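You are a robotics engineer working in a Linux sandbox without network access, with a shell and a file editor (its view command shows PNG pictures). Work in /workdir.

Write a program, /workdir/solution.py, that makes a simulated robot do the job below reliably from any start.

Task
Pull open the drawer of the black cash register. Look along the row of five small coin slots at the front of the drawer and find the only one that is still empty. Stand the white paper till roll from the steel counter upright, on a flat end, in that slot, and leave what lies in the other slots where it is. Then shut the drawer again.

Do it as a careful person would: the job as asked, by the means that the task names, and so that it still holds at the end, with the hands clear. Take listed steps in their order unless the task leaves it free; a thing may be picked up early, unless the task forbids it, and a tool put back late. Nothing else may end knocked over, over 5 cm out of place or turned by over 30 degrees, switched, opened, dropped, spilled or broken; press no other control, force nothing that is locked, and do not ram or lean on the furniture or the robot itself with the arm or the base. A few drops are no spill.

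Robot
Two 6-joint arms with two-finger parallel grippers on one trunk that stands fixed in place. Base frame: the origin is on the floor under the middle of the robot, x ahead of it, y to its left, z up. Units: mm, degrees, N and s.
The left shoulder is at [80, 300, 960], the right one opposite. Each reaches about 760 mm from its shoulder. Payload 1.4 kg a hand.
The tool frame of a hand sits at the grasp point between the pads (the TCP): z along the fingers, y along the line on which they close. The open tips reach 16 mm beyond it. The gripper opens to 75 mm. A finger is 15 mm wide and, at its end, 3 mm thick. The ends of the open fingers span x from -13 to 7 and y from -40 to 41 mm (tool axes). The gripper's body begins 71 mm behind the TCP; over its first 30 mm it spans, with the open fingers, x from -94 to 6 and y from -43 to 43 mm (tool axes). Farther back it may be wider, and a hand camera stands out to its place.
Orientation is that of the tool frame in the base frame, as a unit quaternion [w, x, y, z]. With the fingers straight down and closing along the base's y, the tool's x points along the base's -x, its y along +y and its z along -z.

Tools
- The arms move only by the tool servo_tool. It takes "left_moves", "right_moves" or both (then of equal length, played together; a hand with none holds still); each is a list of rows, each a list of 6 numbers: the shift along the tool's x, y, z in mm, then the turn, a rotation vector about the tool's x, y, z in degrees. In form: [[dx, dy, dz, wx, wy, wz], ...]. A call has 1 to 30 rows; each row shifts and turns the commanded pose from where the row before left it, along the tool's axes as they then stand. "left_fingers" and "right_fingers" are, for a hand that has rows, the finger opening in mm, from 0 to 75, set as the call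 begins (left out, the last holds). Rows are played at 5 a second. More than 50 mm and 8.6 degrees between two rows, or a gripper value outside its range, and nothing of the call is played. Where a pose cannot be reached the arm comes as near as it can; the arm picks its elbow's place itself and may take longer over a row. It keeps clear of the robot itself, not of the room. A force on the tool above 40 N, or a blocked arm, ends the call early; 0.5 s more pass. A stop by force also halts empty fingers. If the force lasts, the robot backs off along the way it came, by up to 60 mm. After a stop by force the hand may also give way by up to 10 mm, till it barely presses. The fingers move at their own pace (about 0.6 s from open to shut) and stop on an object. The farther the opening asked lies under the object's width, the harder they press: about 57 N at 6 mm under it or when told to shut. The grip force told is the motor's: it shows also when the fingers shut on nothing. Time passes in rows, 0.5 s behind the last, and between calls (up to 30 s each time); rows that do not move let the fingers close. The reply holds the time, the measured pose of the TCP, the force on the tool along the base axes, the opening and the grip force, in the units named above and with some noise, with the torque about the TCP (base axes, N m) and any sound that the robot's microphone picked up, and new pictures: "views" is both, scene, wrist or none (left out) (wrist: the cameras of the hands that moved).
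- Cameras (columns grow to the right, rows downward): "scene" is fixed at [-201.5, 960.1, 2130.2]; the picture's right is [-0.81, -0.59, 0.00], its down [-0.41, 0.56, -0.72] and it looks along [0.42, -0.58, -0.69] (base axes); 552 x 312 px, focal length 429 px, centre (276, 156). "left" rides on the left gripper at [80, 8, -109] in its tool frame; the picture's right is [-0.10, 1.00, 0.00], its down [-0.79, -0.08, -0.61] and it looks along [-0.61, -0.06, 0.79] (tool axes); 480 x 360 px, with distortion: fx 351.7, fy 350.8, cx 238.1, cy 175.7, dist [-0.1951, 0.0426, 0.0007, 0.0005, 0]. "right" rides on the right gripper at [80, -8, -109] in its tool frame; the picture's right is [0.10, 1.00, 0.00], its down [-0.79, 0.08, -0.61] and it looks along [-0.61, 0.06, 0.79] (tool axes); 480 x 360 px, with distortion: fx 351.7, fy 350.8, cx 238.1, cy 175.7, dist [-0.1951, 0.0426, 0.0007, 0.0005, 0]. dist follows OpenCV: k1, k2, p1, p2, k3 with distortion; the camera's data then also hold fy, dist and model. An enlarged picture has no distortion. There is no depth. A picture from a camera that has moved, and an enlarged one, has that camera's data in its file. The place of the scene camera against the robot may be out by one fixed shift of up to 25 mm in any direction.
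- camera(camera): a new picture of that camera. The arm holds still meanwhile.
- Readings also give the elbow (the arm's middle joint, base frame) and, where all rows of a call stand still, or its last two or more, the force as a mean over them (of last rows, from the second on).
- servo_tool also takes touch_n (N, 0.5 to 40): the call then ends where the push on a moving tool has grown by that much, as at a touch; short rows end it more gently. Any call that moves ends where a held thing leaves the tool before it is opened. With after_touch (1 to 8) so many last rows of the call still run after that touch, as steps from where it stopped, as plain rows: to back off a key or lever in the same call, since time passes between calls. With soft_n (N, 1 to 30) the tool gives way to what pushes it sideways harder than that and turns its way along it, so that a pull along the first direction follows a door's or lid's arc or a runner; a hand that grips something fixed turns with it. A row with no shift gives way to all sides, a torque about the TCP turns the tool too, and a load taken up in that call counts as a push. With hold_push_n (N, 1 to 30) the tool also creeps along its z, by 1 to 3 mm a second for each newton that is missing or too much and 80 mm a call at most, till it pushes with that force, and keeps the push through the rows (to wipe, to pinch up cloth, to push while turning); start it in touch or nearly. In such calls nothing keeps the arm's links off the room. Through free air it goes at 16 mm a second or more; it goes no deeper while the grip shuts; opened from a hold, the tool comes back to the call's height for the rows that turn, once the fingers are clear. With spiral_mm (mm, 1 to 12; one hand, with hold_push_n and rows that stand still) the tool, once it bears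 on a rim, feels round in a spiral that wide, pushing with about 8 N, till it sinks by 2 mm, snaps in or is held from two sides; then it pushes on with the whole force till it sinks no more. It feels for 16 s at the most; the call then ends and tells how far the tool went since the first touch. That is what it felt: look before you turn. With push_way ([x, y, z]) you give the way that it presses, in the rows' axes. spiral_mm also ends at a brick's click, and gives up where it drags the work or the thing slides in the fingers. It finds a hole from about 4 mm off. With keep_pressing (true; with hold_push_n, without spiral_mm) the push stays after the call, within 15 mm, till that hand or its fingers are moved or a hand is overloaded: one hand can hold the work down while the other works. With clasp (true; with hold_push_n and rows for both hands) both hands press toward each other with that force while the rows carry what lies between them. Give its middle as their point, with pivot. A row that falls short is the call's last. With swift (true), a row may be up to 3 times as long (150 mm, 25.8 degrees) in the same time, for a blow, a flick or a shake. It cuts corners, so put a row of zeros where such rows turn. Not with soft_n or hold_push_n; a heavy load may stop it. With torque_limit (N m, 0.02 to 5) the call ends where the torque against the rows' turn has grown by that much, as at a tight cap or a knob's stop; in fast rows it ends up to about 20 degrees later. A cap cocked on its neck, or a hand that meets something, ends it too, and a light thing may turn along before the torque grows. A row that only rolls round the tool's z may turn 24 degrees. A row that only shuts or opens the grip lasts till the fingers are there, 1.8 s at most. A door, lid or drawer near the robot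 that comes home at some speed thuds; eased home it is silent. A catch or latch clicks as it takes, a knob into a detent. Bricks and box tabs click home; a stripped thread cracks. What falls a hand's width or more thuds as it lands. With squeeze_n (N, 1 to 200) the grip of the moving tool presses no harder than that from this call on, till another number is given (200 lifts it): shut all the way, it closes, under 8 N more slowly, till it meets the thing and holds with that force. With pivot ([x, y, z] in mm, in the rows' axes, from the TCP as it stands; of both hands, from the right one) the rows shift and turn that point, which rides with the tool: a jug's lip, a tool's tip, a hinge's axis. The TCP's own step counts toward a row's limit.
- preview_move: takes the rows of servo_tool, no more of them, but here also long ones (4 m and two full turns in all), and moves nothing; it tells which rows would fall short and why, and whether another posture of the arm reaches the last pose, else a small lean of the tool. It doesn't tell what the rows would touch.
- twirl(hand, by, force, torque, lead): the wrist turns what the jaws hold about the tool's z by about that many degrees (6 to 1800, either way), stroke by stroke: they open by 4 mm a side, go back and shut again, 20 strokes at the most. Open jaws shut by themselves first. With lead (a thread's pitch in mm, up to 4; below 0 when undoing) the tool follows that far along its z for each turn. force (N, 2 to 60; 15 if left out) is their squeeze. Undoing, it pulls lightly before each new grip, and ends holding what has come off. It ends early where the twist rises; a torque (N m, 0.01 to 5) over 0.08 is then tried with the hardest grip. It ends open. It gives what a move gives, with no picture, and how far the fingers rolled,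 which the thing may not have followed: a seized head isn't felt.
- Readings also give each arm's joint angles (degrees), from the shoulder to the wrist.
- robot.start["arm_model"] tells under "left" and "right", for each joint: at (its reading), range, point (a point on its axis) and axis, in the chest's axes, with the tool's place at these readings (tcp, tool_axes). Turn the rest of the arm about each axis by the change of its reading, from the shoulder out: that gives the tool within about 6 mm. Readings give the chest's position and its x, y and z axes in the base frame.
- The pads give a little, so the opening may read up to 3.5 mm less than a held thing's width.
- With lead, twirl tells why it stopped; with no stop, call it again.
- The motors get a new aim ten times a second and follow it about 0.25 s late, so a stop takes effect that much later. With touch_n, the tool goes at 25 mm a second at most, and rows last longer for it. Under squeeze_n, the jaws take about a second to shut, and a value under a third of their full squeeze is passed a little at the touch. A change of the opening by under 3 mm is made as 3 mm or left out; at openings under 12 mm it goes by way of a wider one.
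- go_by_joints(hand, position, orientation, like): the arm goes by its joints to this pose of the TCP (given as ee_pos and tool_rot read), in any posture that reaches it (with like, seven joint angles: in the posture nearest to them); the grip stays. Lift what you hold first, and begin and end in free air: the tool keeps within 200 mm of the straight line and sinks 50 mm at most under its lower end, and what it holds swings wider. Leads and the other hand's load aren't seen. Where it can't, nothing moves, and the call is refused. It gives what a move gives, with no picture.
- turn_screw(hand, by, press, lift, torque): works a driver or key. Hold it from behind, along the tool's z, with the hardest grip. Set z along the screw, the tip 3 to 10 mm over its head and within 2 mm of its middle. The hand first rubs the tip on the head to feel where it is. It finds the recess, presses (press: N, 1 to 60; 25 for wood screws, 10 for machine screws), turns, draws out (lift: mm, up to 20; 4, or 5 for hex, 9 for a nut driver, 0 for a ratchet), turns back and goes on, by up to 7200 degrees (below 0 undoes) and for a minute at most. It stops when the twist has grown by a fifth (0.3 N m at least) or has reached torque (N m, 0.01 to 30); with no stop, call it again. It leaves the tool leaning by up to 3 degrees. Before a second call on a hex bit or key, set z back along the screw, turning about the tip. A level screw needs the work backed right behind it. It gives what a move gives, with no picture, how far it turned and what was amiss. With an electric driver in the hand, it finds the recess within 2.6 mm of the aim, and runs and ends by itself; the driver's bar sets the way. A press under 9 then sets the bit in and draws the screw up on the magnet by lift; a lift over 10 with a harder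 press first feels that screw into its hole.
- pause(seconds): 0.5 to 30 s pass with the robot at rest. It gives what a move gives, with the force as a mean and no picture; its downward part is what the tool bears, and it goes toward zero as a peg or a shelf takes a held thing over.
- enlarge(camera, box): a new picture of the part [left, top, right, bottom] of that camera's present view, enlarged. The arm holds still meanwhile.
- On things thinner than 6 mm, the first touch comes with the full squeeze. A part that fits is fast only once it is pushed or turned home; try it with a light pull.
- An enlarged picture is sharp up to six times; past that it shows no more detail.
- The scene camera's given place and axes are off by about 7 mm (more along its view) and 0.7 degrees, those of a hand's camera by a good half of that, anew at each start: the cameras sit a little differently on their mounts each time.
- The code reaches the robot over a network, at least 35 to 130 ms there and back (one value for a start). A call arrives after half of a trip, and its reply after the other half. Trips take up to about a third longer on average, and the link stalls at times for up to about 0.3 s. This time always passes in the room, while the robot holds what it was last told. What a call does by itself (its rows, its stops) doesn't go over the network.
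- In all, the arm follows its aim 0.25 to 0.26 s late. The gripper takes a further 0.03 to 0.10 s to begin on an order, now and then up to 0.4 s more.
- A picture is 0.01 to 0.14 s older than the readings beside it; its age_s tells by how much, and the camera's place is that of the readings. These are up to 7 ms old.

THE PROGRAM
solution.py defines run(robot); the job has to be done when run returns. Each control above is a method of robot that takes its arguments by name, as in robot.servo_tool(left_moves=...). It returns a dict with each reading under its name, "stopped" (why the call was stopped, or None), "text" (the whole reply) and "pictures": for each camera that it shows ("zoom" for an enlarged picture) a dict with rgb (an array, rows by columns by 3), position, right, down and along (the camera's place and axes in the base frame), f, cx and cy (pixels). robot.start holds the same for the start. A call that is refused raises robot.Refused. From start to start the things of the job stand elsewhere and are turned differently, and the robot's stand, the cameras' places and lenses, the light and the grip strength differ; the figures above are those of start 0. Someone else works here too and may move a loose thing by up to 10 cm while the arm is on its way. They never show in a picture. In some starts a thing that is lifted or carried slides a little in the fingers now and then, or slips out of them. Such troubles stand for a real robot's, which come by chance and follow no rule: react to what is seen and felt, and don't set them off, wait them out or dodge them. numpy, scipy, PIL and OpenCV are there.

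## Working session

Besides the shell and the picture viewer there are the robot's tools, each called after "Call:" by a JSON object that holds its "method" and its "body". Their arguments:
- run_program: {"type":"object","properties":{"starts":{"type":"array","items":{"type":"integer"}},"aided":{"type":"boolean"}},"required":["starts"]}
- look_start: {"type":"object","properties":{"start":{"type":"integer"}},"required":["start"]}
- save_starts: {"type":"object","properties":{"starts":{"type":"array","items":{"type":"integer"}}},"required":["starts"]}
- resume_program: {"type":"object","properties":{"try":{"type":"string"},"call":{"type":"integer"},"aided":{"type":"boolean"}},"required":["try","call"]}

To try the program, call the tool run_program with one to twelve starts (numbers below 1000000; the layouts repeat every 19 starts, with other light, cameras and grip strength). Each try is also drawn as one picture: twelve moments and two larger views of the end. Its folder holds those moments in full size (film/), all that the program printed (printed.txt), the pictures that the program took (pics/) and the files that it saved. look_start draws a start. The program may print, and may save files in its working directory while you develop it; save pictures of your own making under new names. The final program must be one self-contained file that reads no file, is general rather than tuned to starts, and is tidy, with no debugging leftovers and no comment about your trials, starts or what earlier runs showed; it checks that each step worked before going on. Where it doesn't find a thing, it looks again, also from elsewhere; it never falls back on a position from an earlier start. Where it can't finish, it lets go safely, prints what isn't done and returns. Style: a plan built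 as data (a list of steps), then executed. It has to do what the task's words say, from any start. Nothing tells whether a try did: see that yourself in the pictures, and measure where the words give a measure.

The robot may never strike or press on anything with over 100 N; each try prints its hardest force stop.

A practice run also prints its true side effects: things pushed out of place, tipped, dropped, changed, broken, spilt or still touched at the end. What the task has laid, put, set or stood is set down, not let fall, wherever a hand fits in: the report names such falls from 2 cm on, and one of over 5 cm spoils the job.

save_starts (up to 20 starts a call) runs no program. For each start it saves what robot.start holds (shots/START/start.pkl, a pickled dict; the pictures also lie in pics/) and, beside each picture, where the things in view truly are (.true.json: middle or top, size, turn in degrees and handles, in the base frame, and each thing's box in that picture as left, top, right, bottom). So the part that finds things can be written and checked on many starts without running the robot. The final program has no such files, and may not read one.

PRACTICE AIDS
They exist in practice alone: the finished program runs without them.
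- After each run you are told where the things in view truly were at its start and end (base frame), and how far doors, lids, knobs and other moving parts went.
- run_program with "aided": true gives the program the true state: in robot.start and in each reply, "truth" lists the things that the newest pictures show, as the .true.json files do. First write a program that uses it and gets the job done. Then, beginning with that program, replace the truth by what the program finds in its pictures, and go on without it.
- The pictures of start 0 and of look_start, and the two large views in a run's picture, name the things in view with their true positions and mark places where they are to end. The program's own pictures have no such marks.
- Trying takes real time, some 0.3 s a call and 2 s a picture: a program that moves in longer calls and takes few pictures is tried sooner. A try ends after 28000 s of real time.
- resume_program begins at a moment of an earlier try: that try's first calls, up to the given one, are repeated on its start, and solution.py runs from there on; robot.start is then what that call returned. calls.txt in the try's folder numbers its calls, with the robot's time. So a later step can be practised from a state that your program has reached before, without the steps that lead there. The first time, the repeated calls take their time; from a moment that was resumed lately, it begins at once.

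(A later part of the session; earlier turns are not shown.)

View /workdir/tmp/a.png

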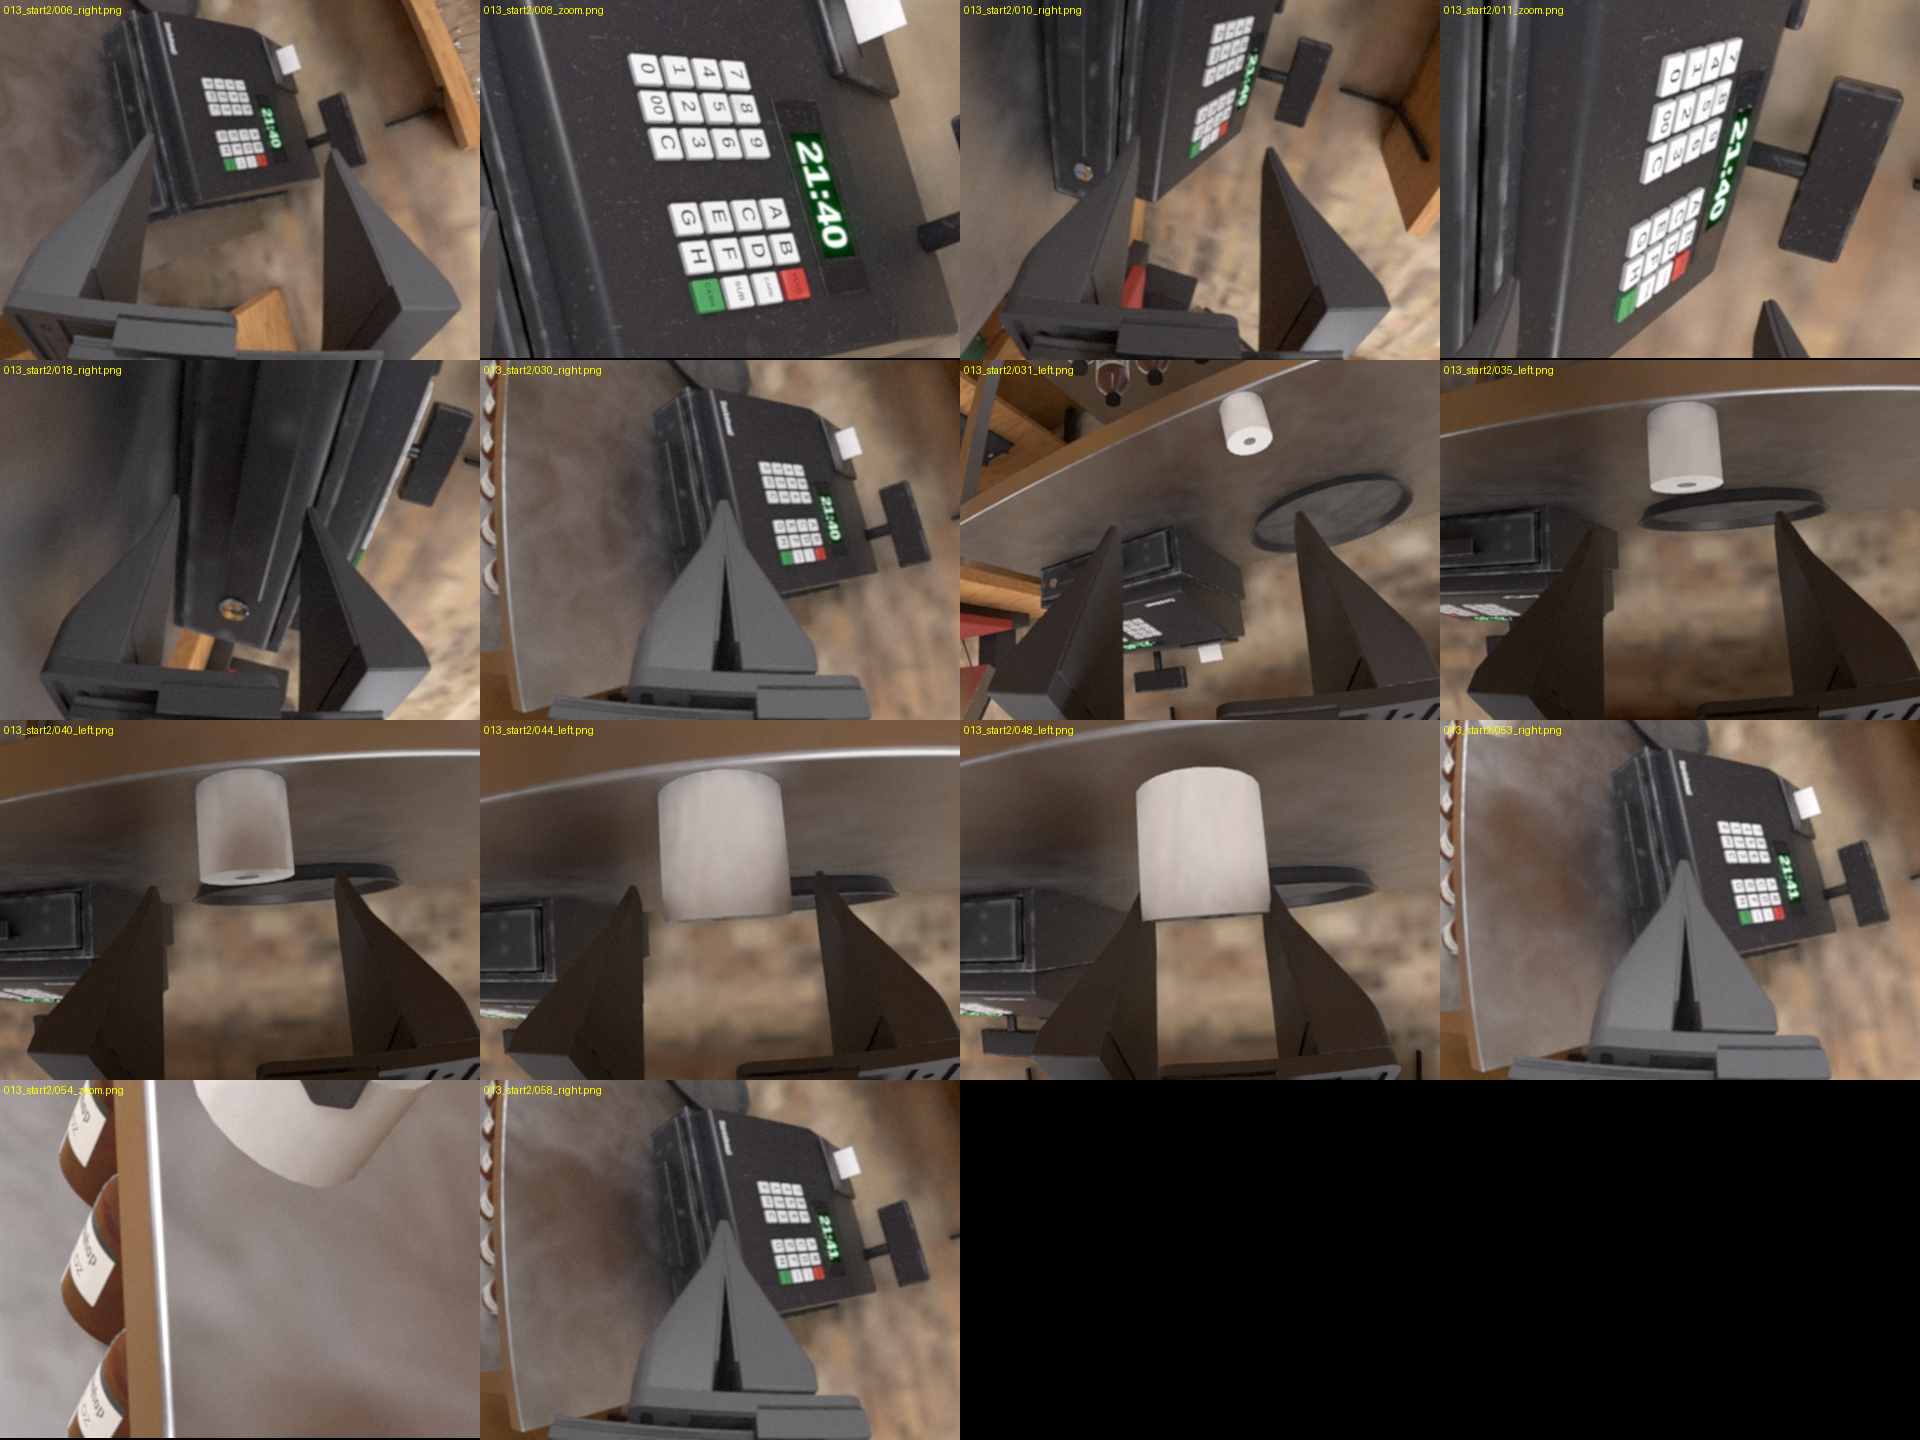

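```bash
cd /workdir && ls && ls dev runs && cat dev/vision.py
```

```text
dev
pics
runs
shots
solution.py
start0
tmp
dev:
arm.py
ba.py
base.py
e1.py
e2.py
e3.py
e4.py
e5.py
fing.py
fric.py
job1.py
kin.py
logs.py
notes.py
obs.py
obs2.py
obs3.py
obs4.py
sheet.py
t1.py
t2.py
t3.py
tv1.py
tv2.py
tv3.py
v0.py
vision.py
wrap.py

runs:
002_start1
003_start11
003_start12
003_start9
004_start9
005_start9
006_start9
007_start0
007_start1
007_start2
008_start10
008_start2
008_start3
008_start4
008_start5
008_start6
008_start7
008_start8
009_start11
009_start12
009_start13
009_start14
009_start15
009_start16
009_start17
009_start18
010_start2
011_start2
012_start2
013_start2
import cv2
import numpy as np
from scipy.optimize import least_squares
from scipy.spatial.transform import Rotation

# ---------------------------------------------------------------- geometry

UP = np.array([0.0, 0.0, 1.0])


def rot(vector):
    """Rotation matrices of rotation vectors in degrees."""
    return Rotation.from_rotvec(np.array(vector, float), degrees=True).as_matrix()


def rotvec(matrix):
    return Rotation.from_matrix(matrix).as_rotvec(degrees=True)


def norm(v):
    return np.linalg.norm(v, axis=-1)


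def unit(v):
    return v / np.maximum(norm(v), 1e-9)[..., None]


def grid(*axes):
    return np.stack(np.meshgrid(*axes, indexing='ij'), -1).reshape(-1, len(axes)).astype(float)


def search(score, best, spread, first=3000, rounds=7):
    """Maximise a batch score by random search in a shrinking neighbourhood."""
    rng = np.random.default_rng(0)
    best, spread = np.array(best, float), np.array(spread, float)
    for count in [first] + [300] * rounds:
        trials = np.vstack([best, best + spread * rng.uniform(-1, 1, (count, len(best)))])
        scores = score(trials)
        best, spread = trials[scores.argmax()], spread * (0.3 if count == first else 0.65)
    return best, scores.max()


# ---------------------------------------------------------------- the things

COUNTER = 900.0
ROLL_RADIUS, ROLL_HALF, CORE_RADIUS = 25.0, 25.0, 6.3

KEY_AXES = rot([0, -17.6, 0])
KEY_SPOTS = grid(24 * np.arange(4), [25, 1, -23, -71, -95, -119])
KEYS = np.array([120.5, 0, 155.3]) + np.c_[KEY_SPOTS, np.zeros(24)] @ KEY_AXES.T
KEY_HALF, KEY_HEIGHT = 9.5, 2.9
GREEN_KEY, RED_KEY = 5, 23
WHITE_KEYS = [k for k in range(24) if k not in (GREEN_KEY, RED_KEY)]

SLOT_X, SLOT_FLOOR, DIVIDER_TOP = 86.0, 23.0, 58.7
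SLOT_Y = 62.4 * np.array([2, 1, 0, -1, -2])
DIVIDERS = np.array([[[52, y, DIVIDER_TOP], [124, y, DIVIDER_TOP]] for y in SLOT_Y[1:] + 31.2]
                    + [[[132.4, y - 36, 65.5], [132.4, y + 36, 65.5]] for y in (-111, -37, 37, 111)]
                    + [[[x, y, 64], [x + 60, y, 64]] for x in (140, 200) for y in (-78, 0, 78)])


# ---------------------------------------------------------------- pictures

def sample(image, uv):
    """Bilinear samples of an image at the pixels uv[..., 2]."""
    flat = np.asarray(uv, np.float32).reshape(-1, 1, 2)
    parts = [cv2.remap(image, flat[i:i + 30000], None, cv2.INTER_LINEAR, borderMode=cv2.BORDER_REPLICATE)
             for i in range(0, len(flat), 30000)]
    return np.concatenate(parts).reshape(uv.shape[:-1] + image.shape[2:])


def blur(image, sigma):
    return cv2.GaussianBlur(image, (0, 0), sigma)


class View:
    """A picture with its camera: place p and axes R (right, down, along)."""

    def __init__(self, picture):
        self.rgb = np.asarray(picture['rgb'], np.float32)
        self.white = self.rgb.min(2)
        self.size = np.array(self.rgb.shape[1::-1])
        self.p = np.array(picture['position'], float)
        self.R = Rotation.from_matrix(np.c_[picture['right'], picture['down'], picture['along']]).as_matrix()
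        self.f = np.array([picture['f'], picture.get('fy', picture['f'])])
        self.c = np.array([picture['cx'], picture['cy']])
        self.dist = np.array(picture.get('dist', np.zeros(5)), float)

    def project(self, points):
        local = (points - self.p) @ self.R
        x = local[..., :2] / np.maximum(local[..., 2:], 1.0)
        k1, k2, p1, p2, k3 = self.dist
        r2 = (x * x).sum(-1, keepdims=True)
        x = x * (1 + r2 * (k1 + r2 * (k2 + r2 * k3)) + 2 * (x @ [p2, p1])[..., None]) + r2 * [p2, p1]
        return x * self.f + self.c

    def ray(self, uv):
        x = ((np.array(uv, float) - self.c) / self.f).reshape(1, 1, 2)
        return unit(self.R @ np.append(cv2.undistortPoints(x, np.eye(3), self.dist), 1))

    def inside(self, uv, margin=2):
        return ((uv >= margin) & (uv <= self.size - 1 - margin)).all(-1)

    def scale(self, point):
        """Pixels to a millimetre at that point."""
        return self.f[0] / norm(point - self.p)


def blobs(mask, least):
    """Centres and areas of a mask's patches, the largest first."""
    _, _, stats, centres = cv2.connectedComponentsWithStats(mask.astype(np.uint8))
    found = [(c, a) for c, a in zip(centres[1:], stats[1:, cv2.CC_STAT_AREA]) if a >= least]
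    return sorted(found, key=lambda blob: -blob[1])


def snap(view, pieces, ridge, reach):
    """Find short model lines in the picture.

    A piece is two end points and a point on its brighter side. Returns where each was found (pixel), its normal
    and its contrast. A ridge is a thin bright line, else it is a step. The reach is in mm."""
    a, b, bright = np.moveaxis(view.project(pieces), 1, 0)
    middle, normal = (a + b) / 2, unit((b - a)[:, ::-1] * [1, -1])
    normal *= np.where(((bright - middle) * normal).sum(1) < 0, -1, 1)[:, None]
    scale = view.scale(pieces[:, :2].mean((0, 1)))
    gap = int(4 * np.clip(2.5 * scale, 2.5, 6))
    span = int(4 * max(reach * scale, 1.5))
    offsets = np.arange(-span - gap, span + gap + 1) / 4
    along = a[:, None] + (b - a)[:, None] * np.linspace(0, 1, 15)[:, None]
    profile = sample(view.white, along[:, :, None] + normal[:, None, None] * offsets[:, None]).mean(1)
    profile = cv2.GaussianBlur(profile, (13, 1), 2.5)

    def shifted(by):
        return profile[:, gap + by:gap + by + 2 * span + 1]

    contrast = np.where(ridge[:, None], shifted(0) - (shifted(-gap) + shifted(gap)) / 2, shifted(3) - shifted(-3))
    near = offsets[gap:-gap]
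    peak = (contrast * (1 - 0.3 * (near / near[-1]) ** 2)).argmax(1)
    rows = np.arange(len(peak))
    peak = np.array([max(range(max(k - 2, 0), min(k + 3, len(near))), key=c.__getitem__) for k, c in zip(peak, contrast)])
    found = middle + normal * near[peak, None]
    valid = view.inside(a) & view.inside(b) & view.inside(found, 3) & (peak > 0) & (peak < 2 * span)
    return found, normal, contrast[rows, peak] * valid


def fit(view, model, ridge, sigma, reaches):
    """Fit the parameters of model(x) -> pieces to the picture. Returns them and which pieces were matched."""
    x = np.zeros(len(sigma))
    for reach in reaches:
        found, normal, contrast = snap(view, model(x), ridge, reach)
        full = np.where(ridge, 4.0, max(0.5 * np.percentile(contrast[~ridge], 80), 6.0) if (~ridge).any() else 1)
        weight = np.clip(1.5 * contrast / full - 0.5, 0, 1)
        noise = max(0.4, 0.15 * reach * view.scale(model(x)[0, 0]))

        def misses(x):
            return ((view.project(model(x)[:, :2]).mean(1) - found) * normal).sum(1)

        for _ in range(3):
            trust = weight / np.sqrt(1 + (misses(x) / (2.5 * noise)) ** 2 * (_ > 0 or reach != reaches[0]))
            x = least_squares(lambda x: np.r_[trust * misses(x) / noise, x / sigma], x, max_nfev=6).x
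    return x, (weight > 0.3) & (np.abs(misses(x)) < 3 * noise)


# ---------------------------------------------------------------- seeing the register

class Pose:
    def __init__(self, p, R):
        self.p, self.R = np.array(p, float), np.array(R, float)

    def __call__(self, points):
        """Local points in the outer frame."""
        return self.p + np.asarray(points, float) @ self.R.T

    def local(self, points):
        return (points - self.p) @ self.R


def spot_keypad(view):
    """The register's rough pose as this camera sees it, from the green or red key among the white ones, or None."""
    r, g, b = np.moveaxis(blur(view.rgb, 0.7), 2, 0)
    green, red = (g - np.maximum(r, b)) / (g + 20), (r - 1.3 * np.maximum(g, b)) / (r + 20)
    around = np.r_[grid([-21, 93], KEY_SPOTS[:6, 1]), grid(24 * np.arange(4), [46, -44, -50, -140])]
    dark = KEYS[0] + np.c_[around - KEY_SPOTS[0], np.full(len(around), -KEY_HEIGHT)] @ KEY_AXES.T
    points = np.r_[KEYS[WHITE_KEYS], dark, KEYS[[GREEN_KEY, RED_KEY]]]
    best, best_score = None, 0.55
    for key, mask in ((GREEN_KEY, green > 0.2), (RED_KEY, red > 0.25)):
        for centre, area in blobs(mask, 6)[:25]:
            ray = view.ray(centre)
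            distance = (COUNTER + KEYS[key, 2] - view.p[2]) / min(ray[2], -0.05)
            width = 21 * view.f[0] / max(distance, 1)
            if not (100 < distance < 2500 and 0.1 < area / width ** 2 < 2.5):
                continue
            white = blur(cv2.dilate(view.white, np.ones((1 + 2 * int(width / 12),) * 2)), 0.15 * width)

            def pose(x):
                return view.p + ray * distance * np.exp(x[:, :1]), rot(x[:, 1:] * [1, 1, 0]) @ rot(x[:, 1:] * UP)

            def score(x):
                p, R = pose(x)
                uv = view.project(p[:, None] + (points - KEYS[key]) @ R.transpose(0, 2, 1))
                value, seen = sample(white, uv), view.inside(uv)
                level = np.percentile(value[:, :22], 70, axis=1)[:, None] + 10
                lit = np.clip(value / level, 0.3, 1) - 0.65
                colours = np.clip(sample(green, uv[:, -2]), 0, 0.2) + np.clip(sample(red, uv[:, -1]), 0, 0.2)
                keys, rest = ((lit * seen)[:, part].sum(1) / np.maximum(seen[:, part].sum(1), 16)
                              for part in (slice(22), slice(22, -2)))
                return 1.25 * (keys - rest) + 0.4 * colours

            x, value = search(score, np.zeros(4), [0.35, 9, 9, 45], rounds=4)
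            if value > best_score:
                p, R = (part[0] for part in pose(x[None]))
                best, best_score = Pose(p - R @ KEYS[key], R), value
    if best is not None: best.score=best_score
    return best


def key_edges(eye):
    """The outlines of the keys as they show from the eye (register frame)."""
    pieces = []
    for centre in KEYS:
        for out, along in ((0, 1), (1, 0)):
            for sign in (-1, 1):
                outward, step = sign * KEY_AXES[:, out], 0.75 * KEY_HALF * KEY_AXES[:, along]
                middle = centre + KEY_HALF * outward
                middle = middle - KEY_HEIGHT * KEY_AXES[:, 2] * ((eye - middle) @ outward > 0)
                pieces.append([middle - step, middle + step, centre])
    return np.array(pieces)


def fit_register(view, rough, opening=None, reaches=(7, 5, 4, 3, 3, 2, 2)):
    """Refine the register's pose on the keys, and on the dividers if the drawer is open.

    Returns the pose, the opening and the shares of key edges and of dividers that were matched."""
    keys = key_edges(rough.local(view.p))
    lines = DIVIDERS[:0 if opening is None else None, [0, 1, 0]]
    ridge = np.arange(len(keys) + len(lines)) >= len(keys)
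    pivot = KEYS.mean(0)

    def pose(x):
        R = rot(x[3:6]) @ rough.R
        return Pose(rough(pivot) + x[:3] - R @ pivot, R)

    def model(x):
        return pose(x)(np.r_[keys, lines - [(opening or 0) + x[6], 0, 0]])

    x, matched = fit(view, model, ridge, np.array([20, 20, 20, 5, 5, 5, 5.0]), reaches)
    P=pose(x); P.model=model(x); P.matched=matched
    return P, (opening or 0) + x[6], matched[~ridge].mean(), matched[ridge].sum() / len(DIVIDERS)


# ---------------------------------------------------------------- seeing the roll

def roll_outline(eye, centre, axis):
    """Pieces of the outline of rolls (centres and axes in rows), and of the core's rim on the end that shows."""
    centre, axis = centre[:, None], axis[:, None]
    height = ((eye - centre) * axis).sum(-1, keepdims=True)
    across = eye - centre - height * axis
    front, side = unit(across), np.cross(axis, unit(across))
    limb = np.arccos(np.clip(ROLL_RADIUS / norm(across)[..., None], 0, 1))

    def point(angle, level, radius):
        return centre + level * axis + radius * (np.cos(angle) * front + np.sin(angle) * side)

    def arc(first, last, count, level, radius, bright):
        angles = [first + (last - first) * (np.arange(count) + t)[:, None] / count for t in (0.2, 0.8, 0.5)]
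        bulge = radius / np.cos(0.25 * (last - first) / count)
        return np.stack([point(angles[0], level, bulge), point(angles[1], level, bulge), bright(angles[2])], 2)

    def middle(angle):
        return centre + 0 * angle

    pieces = []
    for end in (1, -1):
        shows = end * height > ROLL_HALF
        pieces.append(arc(np.where(shows, limb, -limb), np.where(shows, 2 * np.pi - limb, limb), 10,
                          end * ROLL_HALF, ROLL_RADIUS, middle))
        levels = np.linspace(-22, 22, 7)[:, None]
        pieces.append(np.stack([point(end * limb, levels[:-1], ROLL_RADIUS), point(end * limb, levels[1:], ROLL_RADIUS),
                                middle(levels[1:])], 2))
    level = np.sign(height) * ROLL_HALF
    pieces.append(arc(0 * limb, 2 * np.pi, 8, level, CORE_RADIUS, lambda angle: point(angle, level, 15)))
    return np.concatenate(pieces, 1)


def roll_score(view, light, centres, axes):
    """How much brighter than their surroundings rolls at these places would be."""
    a, b, bright = np.moveaxis(view.project(roll_outline(view.p, centres, axes)), 2, 0)
    middle = (a + b) / 2
    step = unit(bright - middle) * 3.5 * view.scale(centres)[:, None, None]
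    contrast = np.clip(sample(light, middle + step) - sample(light, middle - step), -0.3, 0.7)
    return (contrast * view.inside(middle)).mean(1)


def fit_roll(view, centre, axis):
    """Refine a roll's centre and axis on its outline. Also returns the share of the outline that was matched."""
    def place(x):
        return centre + x[:3], rot(x[3:]) @ axis

    def model(x):
        return roll_outline(view.p, *(part[None] for part in place(x)))[0]

    x, matched = fit(view, model, np.zeros(40, bool), np.array([25, 25, 25, 8, 8, 8.0]), (5, 3, 2, 1.5))
    view.dbg=(model(x),matched)
    return *place(x), matched[:32].mean(), matched[32:].mean()


def spot_roll(view, level):
    """Roll-like things in the picture whose centre is near that height, as (centre, axis, outline share, core share)."""
    white = view.white
    light = np.log(blur(white, 1.0) + 25)
    seeds = []
    for size in 5 * 1.5 ** np.arange(7):
        response = blur(white, 0.5 * size) - blur(white, 1.5 * size)
        peaks = (response == cv2.dilate(response, np.ones((2 * int(size) + 1,) * 2))) & (response > 15)
        for v, u in zip(*np.nonzero(peaks)):
            ray = view.ray((u, v))
            distance = (level - view.p[2]) / min(ray[2], -0.02)
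            if distance > 0 and 0.5 < size / (ROLL_RADIUS * view.f[0] / distance) < 2:
                seeds.append((response[v, u], ray, ROLL_RADIUS * view.f[0] / size))
    found = []
    for _, ray, distance in sorted(seeds, key=lambda seed: -seed[0])[:6]:
        if any(norm(np.cross(ray, known[0] - view.p)) < 25 and known[2] > 0.7 for known in found):
            continue
        for lying in (False, True):
            def place(x):
                centres = view.p + (ray * distance + x[:, :2] @ view.R.T[:2]) * np.exp(x[:, 2:3])
                return centres, rot(x[:, 3:]) @ ([1.0, 0, 0] if lying else UP)

            x, score = search(lambda x: roll_score(view, light, *place(x)), np.zeros(6),
                              [16, 16, 0.4, 6, 6, 90 * lying], first=1500)
            if score > 0.15:
                found.append(fit_roll(view, *(part[0] for part in place(x[None])))+(score,view.dbg))
    return sorted((f for f in found if abs(f[0][2]-level)<70 and f[2]>0.55), key=lambda roll: -roll[4])


# ---------------------------------------------------------------- seeing the fingers and the slots

FINGER_EDGES = np.array([[[6.6, 40.05, 11], [6.6, 43.64, -10]], [[6.6, 46.55, -18], [6.6, 58.18, -46]],
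                         [[-14.7, 37.5, 8], [-39.2, 37.5, -30]]])


def camera_offset(view, tool):
    """How far the hand's camera sits from its given place (tool axes), from the outlines of the open fingers."""
    edges = tool(np.r_[FINGER_EDGES, FINGER_EDGES * [1, -1, 1]])
    points = edges[:, :1] + (edges[:, 1:] - edges[:, :1]) * np.linspace(0, 1, 14)[:, None]
    light = blur(np.log(view.rgb + 12), 1.0)
    slope = np.stack([cv2.Sobel(light, -1, 1, 0), cv2.Sobel(light, -1, 0, 1)], -1) / 8
    strengths = [np.float32(np.sqrt(norm(slope @ [v, -u])) - np.sqrt(norm(slope @ [u, v])))
                 for u, v in unit(np.diff(view.project(edges), axis=1)[:, 0])]

    def score(offsets):
        uv = view.project(points - (offsets @ tool.R.T)[:, None, None])
        return np.mean([sample(strength, uv[:, k]).mean(1) for k, strength in enumerate(strengths)], 0)

    return search(score, np.zeros(3), [13, 13, 13], first=12000)


def slot_contents(view, drawer):
    """For each coin slot, the area (square mm) of what is coloured or bright in it."""
    spots = grid(np.arange(-48, 44, 2), np.arange(-27, 28, 2), [0])
    colours = np.array([sample(blur(view.rgb, 1.0), view.project(drawer(spots + [SLOT_X, y, SLOT_FLOOR + 7])))
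                        for y in SLOT_Y])
    black = np.median(colours.reshape(-1, 3), 0)
    return 4 * (norm(colours - black) > 0.6 * black.mean() + 20).sum(1)
```

```bash
cd /workdir && cat dev/arm.py dev/job1.py dev/wrap.py dev/notes.py dev/fric.py dev/sheet.py
```

```text
# ---------------------------------------------------------------- the arms

class Trouble(Exception):
    """A step did not work."""


def slant(heading, pitch, roll=0.0):
    """Tool axes for fingers that point along a heading, pitched down, closing level, then rolled (degrees)."""
    return rot([0, 0, heading]) @ rot([0, 90 + pitch, 0]) @ rot([0, 0, roll])


class Chain:
    """Kinematics of an arm, in the base frame."""

    def __init__(self, start, side):
        model = {name: np.array(value) for name, value in start['arm_model'][side].items()}
        chest = Pose(start['chest position'], np.transpose(start['chest axes']))
        self.used = norm(model['axis']) > 0.5
        self.at, self.range = model['at'][self.used], model['range'][self.used]
        self.axis, self.point = unit(model['axis'][self.used]) @ chest.R.T, chest(model['point'][self.used])
        self.tool = Pose(chest(model['tcp']), chest.R @ Rotation.from_matrix(model['tool_axes'].T).as_matrix())

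    def forward(self, q):
        p, R = self.tool.p, self.tool.R
        for turn, point in zip(rot(self.axis * (q - self.at)[:, None])[::-1], self.point[::-1]):
            p, R = point + turn @ (p - point), turn @ R
        return Pose(p, R)

    def inverse(self, pose, guess):
        """Joint angles for a pose, clear of the joints' ends and of the stretched elbow, or None."""
        low, high = self.range[:, 0] + [3, 3, 24, 3, 3, 1], self.range[:, 1] - [3, 3, 2, 3, 3, 1]

        def misses(q):
            got = self.forward(q)
            return np.r_[got.p - pose.p, 3 * rotvec(got.R @ pose.R.T)]

        for q in (guess, self.at):
            result = least_squares(misses, np.clip(q, low + 1, high - 1), bounds=(low, high), max_nfev=40)
            if norm(result.fun) < 0.5:
                return result.x
        return None


class Arm:
    """One arm. Its methods take and give true poses: the readings, corrected by what the cameras last showed."""

    def __init__(self, robot, side):
        self.robot, self.side, self.reply = robot, side, robot.start
        self.chain = Chain(robot.start, side)
        self.aim = self.read
        self.shift, self.turn = np.zeros(3), np.eye(3)
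        self.eye = self.read.local(robot.start['pictures'][side]['position'])

    def reading(self, name):
        return np.array(self.reply[f'{self.side}_{name}'], float)

    @property
    def read(self):
        return Pose(self.reading('ee_pos'), Rotation.from_quat(np.roll(self.reading('tool_rot'), -1)).as_matrix())

    @property
    def pose(self):
        return Pose(self.read.p + self.shift, self.turn @ self.read.R)

    @property
    def joints(self):
        return self.reading('joint angles')[self.chain.used]

    def as_read(self, pose):
        return Pose(pose.p - self.shift, self.turn.T @ pose.R)

    def reaches(self, pose):
        return self.chain.inverse(self.as_read(pose), self.joints) is not None

    def correct(self, seen, known):
        """Something that was taken to lie at `seen` lies at `known`: the hand is off by as much."""
        self.shift = known(seen.local(self.pose.p)) - self.read.p
        self.turn = known.R @ seen.R.T @ self.turn

    def play(self, poses, fingers=None, **options):
        """Run through commanded poses. Returns why the call was stopped, or None."""
        for first in range(0, len(poses), 30):
            path = [self.aim] + poses[first:first + 30]
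            rows = [np.r_[a.local(b.p), rotvec(a.R.T @ b.R)].tolist() for a, b in zip(path, path[1:])]
            orders = {f'{self.side}_moves': rows, **({} if fingers is None else {f'{self.side}_fingers': fingers})}
            self.reply = self.robot.servo_tool(**orders, **options)
            stopped = self.reply['stopped'] or ('out of reach' if 'out of reach' in self.reply['text'] else None)
            self.aim = self.read if stopped or 'soft_n' in options else path[-1]
            if stopped:
                return stopped
        return None

    def line(self, goal, step):
        turn = rotvec(goal.R @ self.aim.R.T)
        count = int(max(norm(goal.p - self.aim.p) / step, norm(turn) / min(step / 4, 7))) + 1
        return [Pose(self.aim.p + t * (goal.p - self.aim.p), rot(t * turn) @ self.aim.R)
                for t in np.arange(1, count + 1) / count]

    def move(self, pose, step=30, **options):
        """Go straight to a pose."""
        return self.play(self.line(self.as_read(pose), step), **options)

    def nudge(self, shift, step=20, **options):
        """Go on from the commanded pose by a shift."""
        return self.play(self.line(Pose(self.aim.p + shift, self.aim.R), step), **options)

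    def settle(self, pose, within=1.2):
        """Take out what the soft joints have left over."""
        for _ in range(4):
            shift, turn = pose.p - self.pose.p, self.as_read(pose).R @ self.read.R.T
            if norm(shift) < within:
                break
            stopped = self.play(self.line(Pose(self.aim.p + 0.8 * shift, rot(0.6 * rotvec(turn)) @ self.aim.R), 10))
            if stopped:
                return stopped
        return None

    def swing(self, pose, **options):
        """Go to a pose along a straight line of the joints."""
        goal = self.as_read(pose)
        start, end = self.joints, self.chain.inverse(goal, self.joints)
        if end is None:
            raise Trouble(f'the {self.side} hand cannot reach {pose.p.round()}')
        path, last = [], self.aim
        for t in np.linspace(0, 1, 200)[1:]:
            next_ = self.chain.forward(start + t * (end - start))
            if norm(next_.p - last.p) > 32 or norm(rotvec(next_.R @ last.R.T)) > 6:
                path.append(last := next_)
        return self.play(path + [goal], **options)

    def grip(self, opening, **options):
        self.play([self.aim] * 4, fingers=opening, **options)
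        return float(self.reading('opening'))

    def view(self, picture):
        view = View(picture)
        view.p = self.pose(self.eye)
        view.R = self.turn @ view.R
        return view

    def look(self):
        self.play([self.aim], views='wrist')
        return self.view(self.reply['pictures'][self.side])

    def look_closer(self, view, points):
        return self.view(enlarge(self.robot, self.side, view, points))


def enlarge(robot, camera, view, points):
    """An enlarged picture of the part of a view that holds these points."""
    uv = view.project(points)
    low = np.clip(uv.min(0) - 8, 0, view.size - 30)
    high = np.clip(uv.max(0) + 8, low + 30, view.size)
    return robot.enlarge(camera=camera, box=[int(v) for v in np.r_[low, high]])['pictures']['zoom']


def must(stopped):
    if stopped: raise Trouble(stopped)
def level(pose):
    return Pose(pose.p, rot([0,0,np.degrees(np.arctan2(pose.R[1,0],pose.R[0,0]))]))
def sight_register(A, opening=None):
    v=A.look(); P=spot_keypad(v)
    if P is None: return None
    P,_,m,_=fit_register(v,P)
    if opening is None:
        z=A.look_closer(v,P(KEYS.mean(0)+1.35*(KEYS-KEYS.mean(0))))
        P,_,m,_=fit_register(z,P); note('keypad',m=m,p=P.p,R=P.R)
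        return P
    P,o,m,d=fit_register(v,P,opening,(10,8,5,3,3,2)); note('drawer',m=m,d=d,o=o,p=P.p,R=P.R)
    return P,o,v
def flatten(A,p,az,pitch):
    for t in np.arange(pitch,25,-1.5):
        if A.reaches(Pose(p,slant(az,t))): return t
    raise Trouble('reach')
def heading(A,p):
    d=p-A.chain.point[0]; return np.clip(np.degrees(np.arctan2(d[1],d[0])),-40,40)
def sight_roll(L):
    v=L.look(); F=spot_roll(v,925)
    if not F: raise Trouble('no roll')
    c,a=F[0][:2]; note('roll',c=c,a=a,m=F[0][2:5],pose=(L.pose.p,L.pose.R))
    T=rot(np.degrees(np.cross(a,UP))); c2=L.pose.p+T@(c-L.pose.p); c2[2]=925
    L.correct(Pose(c,np.eye(3)),Pose(c2,T)); note('left bias',s=L.shift,r=rotvec(L.turn))
    return c2
def run(robot):
    L,R=Arm(robot,'left'),Arm(robot,'right')
    for A in(L,R):
        o,s=camera_offset(View(robot.start['pictures'][A.side]),A.read); A.eye+=o; note('mount',o=o,s=s)
        must(A.move(Pose(A.pose.p+[-10,0,160],slant(0,68)),40))
    must(L.move(Pose([325,295,1130],slant(-12,60,10))))
    must(R.swing(Pose([474,-295,1290],slant(45,13,131))))
    P=sight_register(R); reg=level(P); reg.p[2]=900; reg.R=np.eye(3)
    R.correct(P,reg); note('right bias',s=R.shift,r=rotvec(R.turn),reg=reg.p)
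    gy=np.clip(-100-reg.p[1],-40,40); G=reg.R@slant(0,13,88)
    must(R.swing(Pose(reg([-130,gy+40,200]),G),fingers=54))
    P=sight_register(R); R.correct(P,reg); note('right bias',s=R.shift,r=rotvec(R.turn))
    T=Pose(reg([-45,gy,60]),G); must(R.move(T)); must(R.settle(T))
    R.look()
    note('touch',st=R.nudge(reg.R@[60,0,0],5,touch_n=7),p=reg.local(R.pose.p),r=rotvec(R.pose.R@G.T))
    must(R.nudge(reg.R@[-3,0,0]))
    note('grip',o=R.grip(0),p=reg.local(R.pose.p)); p0=R.pose.p
    for pull in range(285,150,-10):
        if R.reaches(Pose(p0-reg.R[:,0]*pull,R.pose.R)): break
    must(R.nudge(-reg.R[:,0]*pull,15)); opening=(p0-R.pose.p)@reg.R[:,0]
    BI=R.shift,R.turn
    note('pulled',pull=pull,d=R.pose.p-p0)
    R.grip(54); must(R.nudge(reg.R@[-30,0,0])); must(R.move(Pose(R.pose.p+[30,0,130],R.pose.R)))
    slot=reg([SLOT_X-opening,62.4,0])
    must(R.swing(Pose(slot+[-36,-206,322],slant(53,22,138)),fingers=0))
    P,opening,v=sight_register(R,opening)
    cont=slot_contents(v,Pose(P([-opening,0,0]),P.R)); R.correct(P,reg); note('right bias',s=R.shift,r=rotvec(R.turn),cont=cont)
    slot=reg([SLOT_X-2-opening,SLOT_Y[cont.argmin()],SLOT_FLOOR+25])
    c=sight_roll(L); az=heading(L,c); pitch=44
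    for back,up in((100,55),(50,25),(2,0)):
        g=c+[0,0,24]; pitch=flatten(L,g,az,pitch)
        T=Pose(g+rot([0,0,az])@[-back,0,up],slant(az,pitch)); must(L.move(T,30 if back>90 else 12)); must(L.settle(T))
        c=sight_roll(L)
    note('pregrasp',rel=rot([0,0,-az])@(L.pose.p-c))
    note('grasp',o=L.grip(0))
    must(L.nudge([0,0,30],10))
    v=L.look(); c,a,m,_=fit_roll(v,c+[0,0,30],UP); hc,ha=L.pose.local(c),a@L.pose.R; note('held',c=hc,a=ha*57.3,m=m)
    def hold(c,az):
        Q=slant(az,pitch); Q=rot(np.degrees(np.cross(Q@ha,UP)))@Q
        for t in np.arange(0,20,1.5):
            Q2=rot(-t*slant(az,0)[:,1])@Q; T=Pose(c-Q2@hc,Q2)
            if L.reaches(T): note('lean',t=t); return T
        raise Trouble('reach')
    must(L.move(hold(np.r_[(c[:2]+[min(c[0],slot[0]),c[1]])/2,1025],az),20))
    az=heading(L,slot)
    def observe():
        v=R.look(); c,a=L.pose(hc),L.pose.R@ha
        light=np.log(blur(v.white,1)+25)
        x,s=search(lambda x:roll_score(v,light,c+x[:,:3],rot(x[:,3:])@a),np.zeros(6),[35,35,35,4,4,0])
        c1=c+x[:3]; z=R.look_closer(v,c1+grid(*[[-35,35]]*3))
        c1,a1,m,_=fit_roll(z,c1,a); note('observed',c=c1-slot,d=c1-c,a=a1*57.3,m=m,s=s,slot=slot)
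        L.correct(Pose(c,np.eye(3)),Pose(c1,rot(np.degrees(np.cross(a,a1)))))
        return c1
    for up in(77,50,42):
        T=hold(slot+[0,0,up],az); must(L.move(T,20)); must(L.settle(T)); observe()
    must(L.settle(hold(slot+[0,0,42],az)))
    note('down',st=L.nudge([0,0,-50],4,touch_n=6)); observe()
    L.grip(58); must(L.nudge([0,0,25],8)); must(L.nudge(-60*L.pose.R[:,2],fingers=75))
    must(L.move(Pose([325,295,1130],slant(-12,60,10))))
    P,opening,v=sight_register(R,opening)
    R.shift,R.turn=BI
    must(R.swing(Pose(reg([-opening-10,gy,190]),G)))
    T=Pose(reg([-opening-32,gy,63]),G); must(R.move(Pose(T.p+[0,0,50],G))); must(R.move(T,15)); R.settle(T)
    must(R.nudge(reg.R@[opening,0,0],12))
    note('shut',st=R.nudge(reg.R@[35,0,0],3,touch_n=14),p=reg.local(R.pose.p))
    must(R.nudge(reg.R@[-90,0,0])); must(R.nudge([0,0,100]))


import pickle as _pickle
np.set_printoptions(precision=1, suppress=True, linewidth=200)
_LOG = []


def note(tag, **kw):
    _LOG.append(('note', tag, kw))


class _Spy:
    def __init__(self, robot):
        self._r, self.start, self.Refused = robot, robot.start, robot.Refused
        _LOG.append(('start', {}, robot.start))

    def __getattr__(self, name):
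        def call(**kw):
            r = getattr(self._r, name)(**kw)
            _LOG.append((name, kw, r))
            return r
        return call


_run = run


def run(robot):
    try:
        _run(_Spy(robot))
    finally:
        _pickle.dump(_LOG, open('log.pkl', 'wb'))
import sys,pickle,glob,numpy as np
np.set_printoptions(precision=1,suppress=True,linewidth=200)
def fmt(v):
    if isinstance(v,(float,np.floating)): return f'{v:.2f}'
    if isinstance(v,tuple): return '('+','.join(fmt(x) for x in v)+')'
    return str(v)
def dump(d,calls=False,only=None):
    L=pickle.load(open(d+'/log.pkl','rb')); n=0; truth={}
    for k,a,b in L:
        if k=='note':
            if only is None or a in only: print(f'  [{n}]',a,' '.join(f'{x}={fmt(y)}' for x,y in b.items() if x not in('R','pose')), (truth if a in('observed','pulled','held') else ''))
        elif k!='start':
            n+=1
            for t in b.get('truth') or []:
                if 'roll' in t['name']: truth['roll']=(t['centre'],t['tilt'])
                if 'drawer' in t['name']: truth['dr']=t['now']
            if k=='servo_tool' and(calls or b['stopped']):
                s='left' if 'left_moves' in a else 'right'
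                print(n,s,len(a[s+'_moves']),b['time_s'],b[s+'_ee_pos'],b[s+'_contact_force'],b[s+'_opening'],np.round(b[s+'_joint angles']).astype(int).tolist(),b['stopped'])
if __name__=='__main__':
    only=[a[2:].split(',') for a in sys.argv if a.startswith('-o')]
    for p in sys.argv[1:]:
        if p[0]!='-':
            for d in sorted(glob.glob('/workdir/runs/'+p)): print('==',d[14:]); dump(d,'-c' in sys.argv,only[0] if only else None)
import sys,glob; sys.path.insert(0,'/workdir'); sys.path.insert(0,'/workdir/dev')
exec(open('/workdir/dev/vision.py').read()+open('/workdir/dev/arm.py').read())
import pickle
np.set_printoptions(precision=2,suppress=True,linewidth=200)
def rd(r,s): return Pose(r[s+'_ee_pos'],Rotation.from_quat(np.roll(r[s+'_tool_rot'],-1)).as_matrix())
def ik(C,P,q):
    return least_squares(lambda q:np.r_[C.forward(q).p-P.p,3*rotvec(C.forward(q).R@P.R.T)],q).x
def series(d,s):
    L=pickle.load(open(d+'/log.pkl','rb')); st=L[0][2]; C=Chain(st,s); aim=rd(st,s); out=[]; n=0
    for k,a,b in L[1:]:
        if k=='note': continue
        n+=1
        if k=='servo_tool' and s+'_moves' in a:
            for r in a[s+'_moves']: aim=Pose(aim(r[:3]),aim.R@rot(r[3:]))
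            qj=np.array(b[s+'_joint angles'])[C.used]; q=ik(C,rd(b,s),qj)
            if b['stopped'] or 'out of reach' in b['text']: break
            out.append((n,q,ik(C,aim,q),qj,aim.p-rd(b,s).p))
    return out
if __name__=='__main__':
  for s in('right','left'):
    o=series(glob.glob('/workdir/runs/'+sys.argv[1])[0],s)
    for a,b in zip(o,o[1:]): print(s[0],b[0],'dq',(b[1]-a[1]),'cmd-q',b[2]-b[1],'mm',b[4].round(1), 'model',np.abs(b[1]-b[3]).max().round(1))
import sys,glob
from PIL import Image, ImageDraw
def sheet(fs,out,cols=3,gamma=0.7,scale=1):
    ims=[Image.open(f).convert('RGB') for f in fs]
    w=max(i.size[0] for i in ims); h=max(i.size[1] for i in ims)
    W=Image.new('RGB',(w*cols,h*((len(ims)+cols-1)//cols)))
    for k,(f,im) in enumerate(zip(fs,ims)):
        im=im.point(lambda v:int(255*(v/255)**gamma))
        ImageDraw.Draw(im).text((4,4),'/'.join([f.split('/')[1] if f.count('/')>1 else '',f.split('/')[-1]]),fill='yellow')
        W.paste(im,(w*(k%cols),h*(k//cols)))
    if scale!=1: W=W.resize((int(W.size[0]*scale),int(W.size[1]*scale)),Image.LANCZOS)
    W.save(out)
if __name__=='__main__':
    a=sys.argv[1:]; cols=3; gamma=0.7; scale=1
    while a[0].startswith('-'):
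        if a[0]=='-c': cols=int(a[1])
        if a[0]=='-g': gamma=float(a[1])
        if a[0]=='-s': scale=float(a[1])
        a=a[2:]
    sheet(a,'tmp/a.png',cols,gamma,scale)
```

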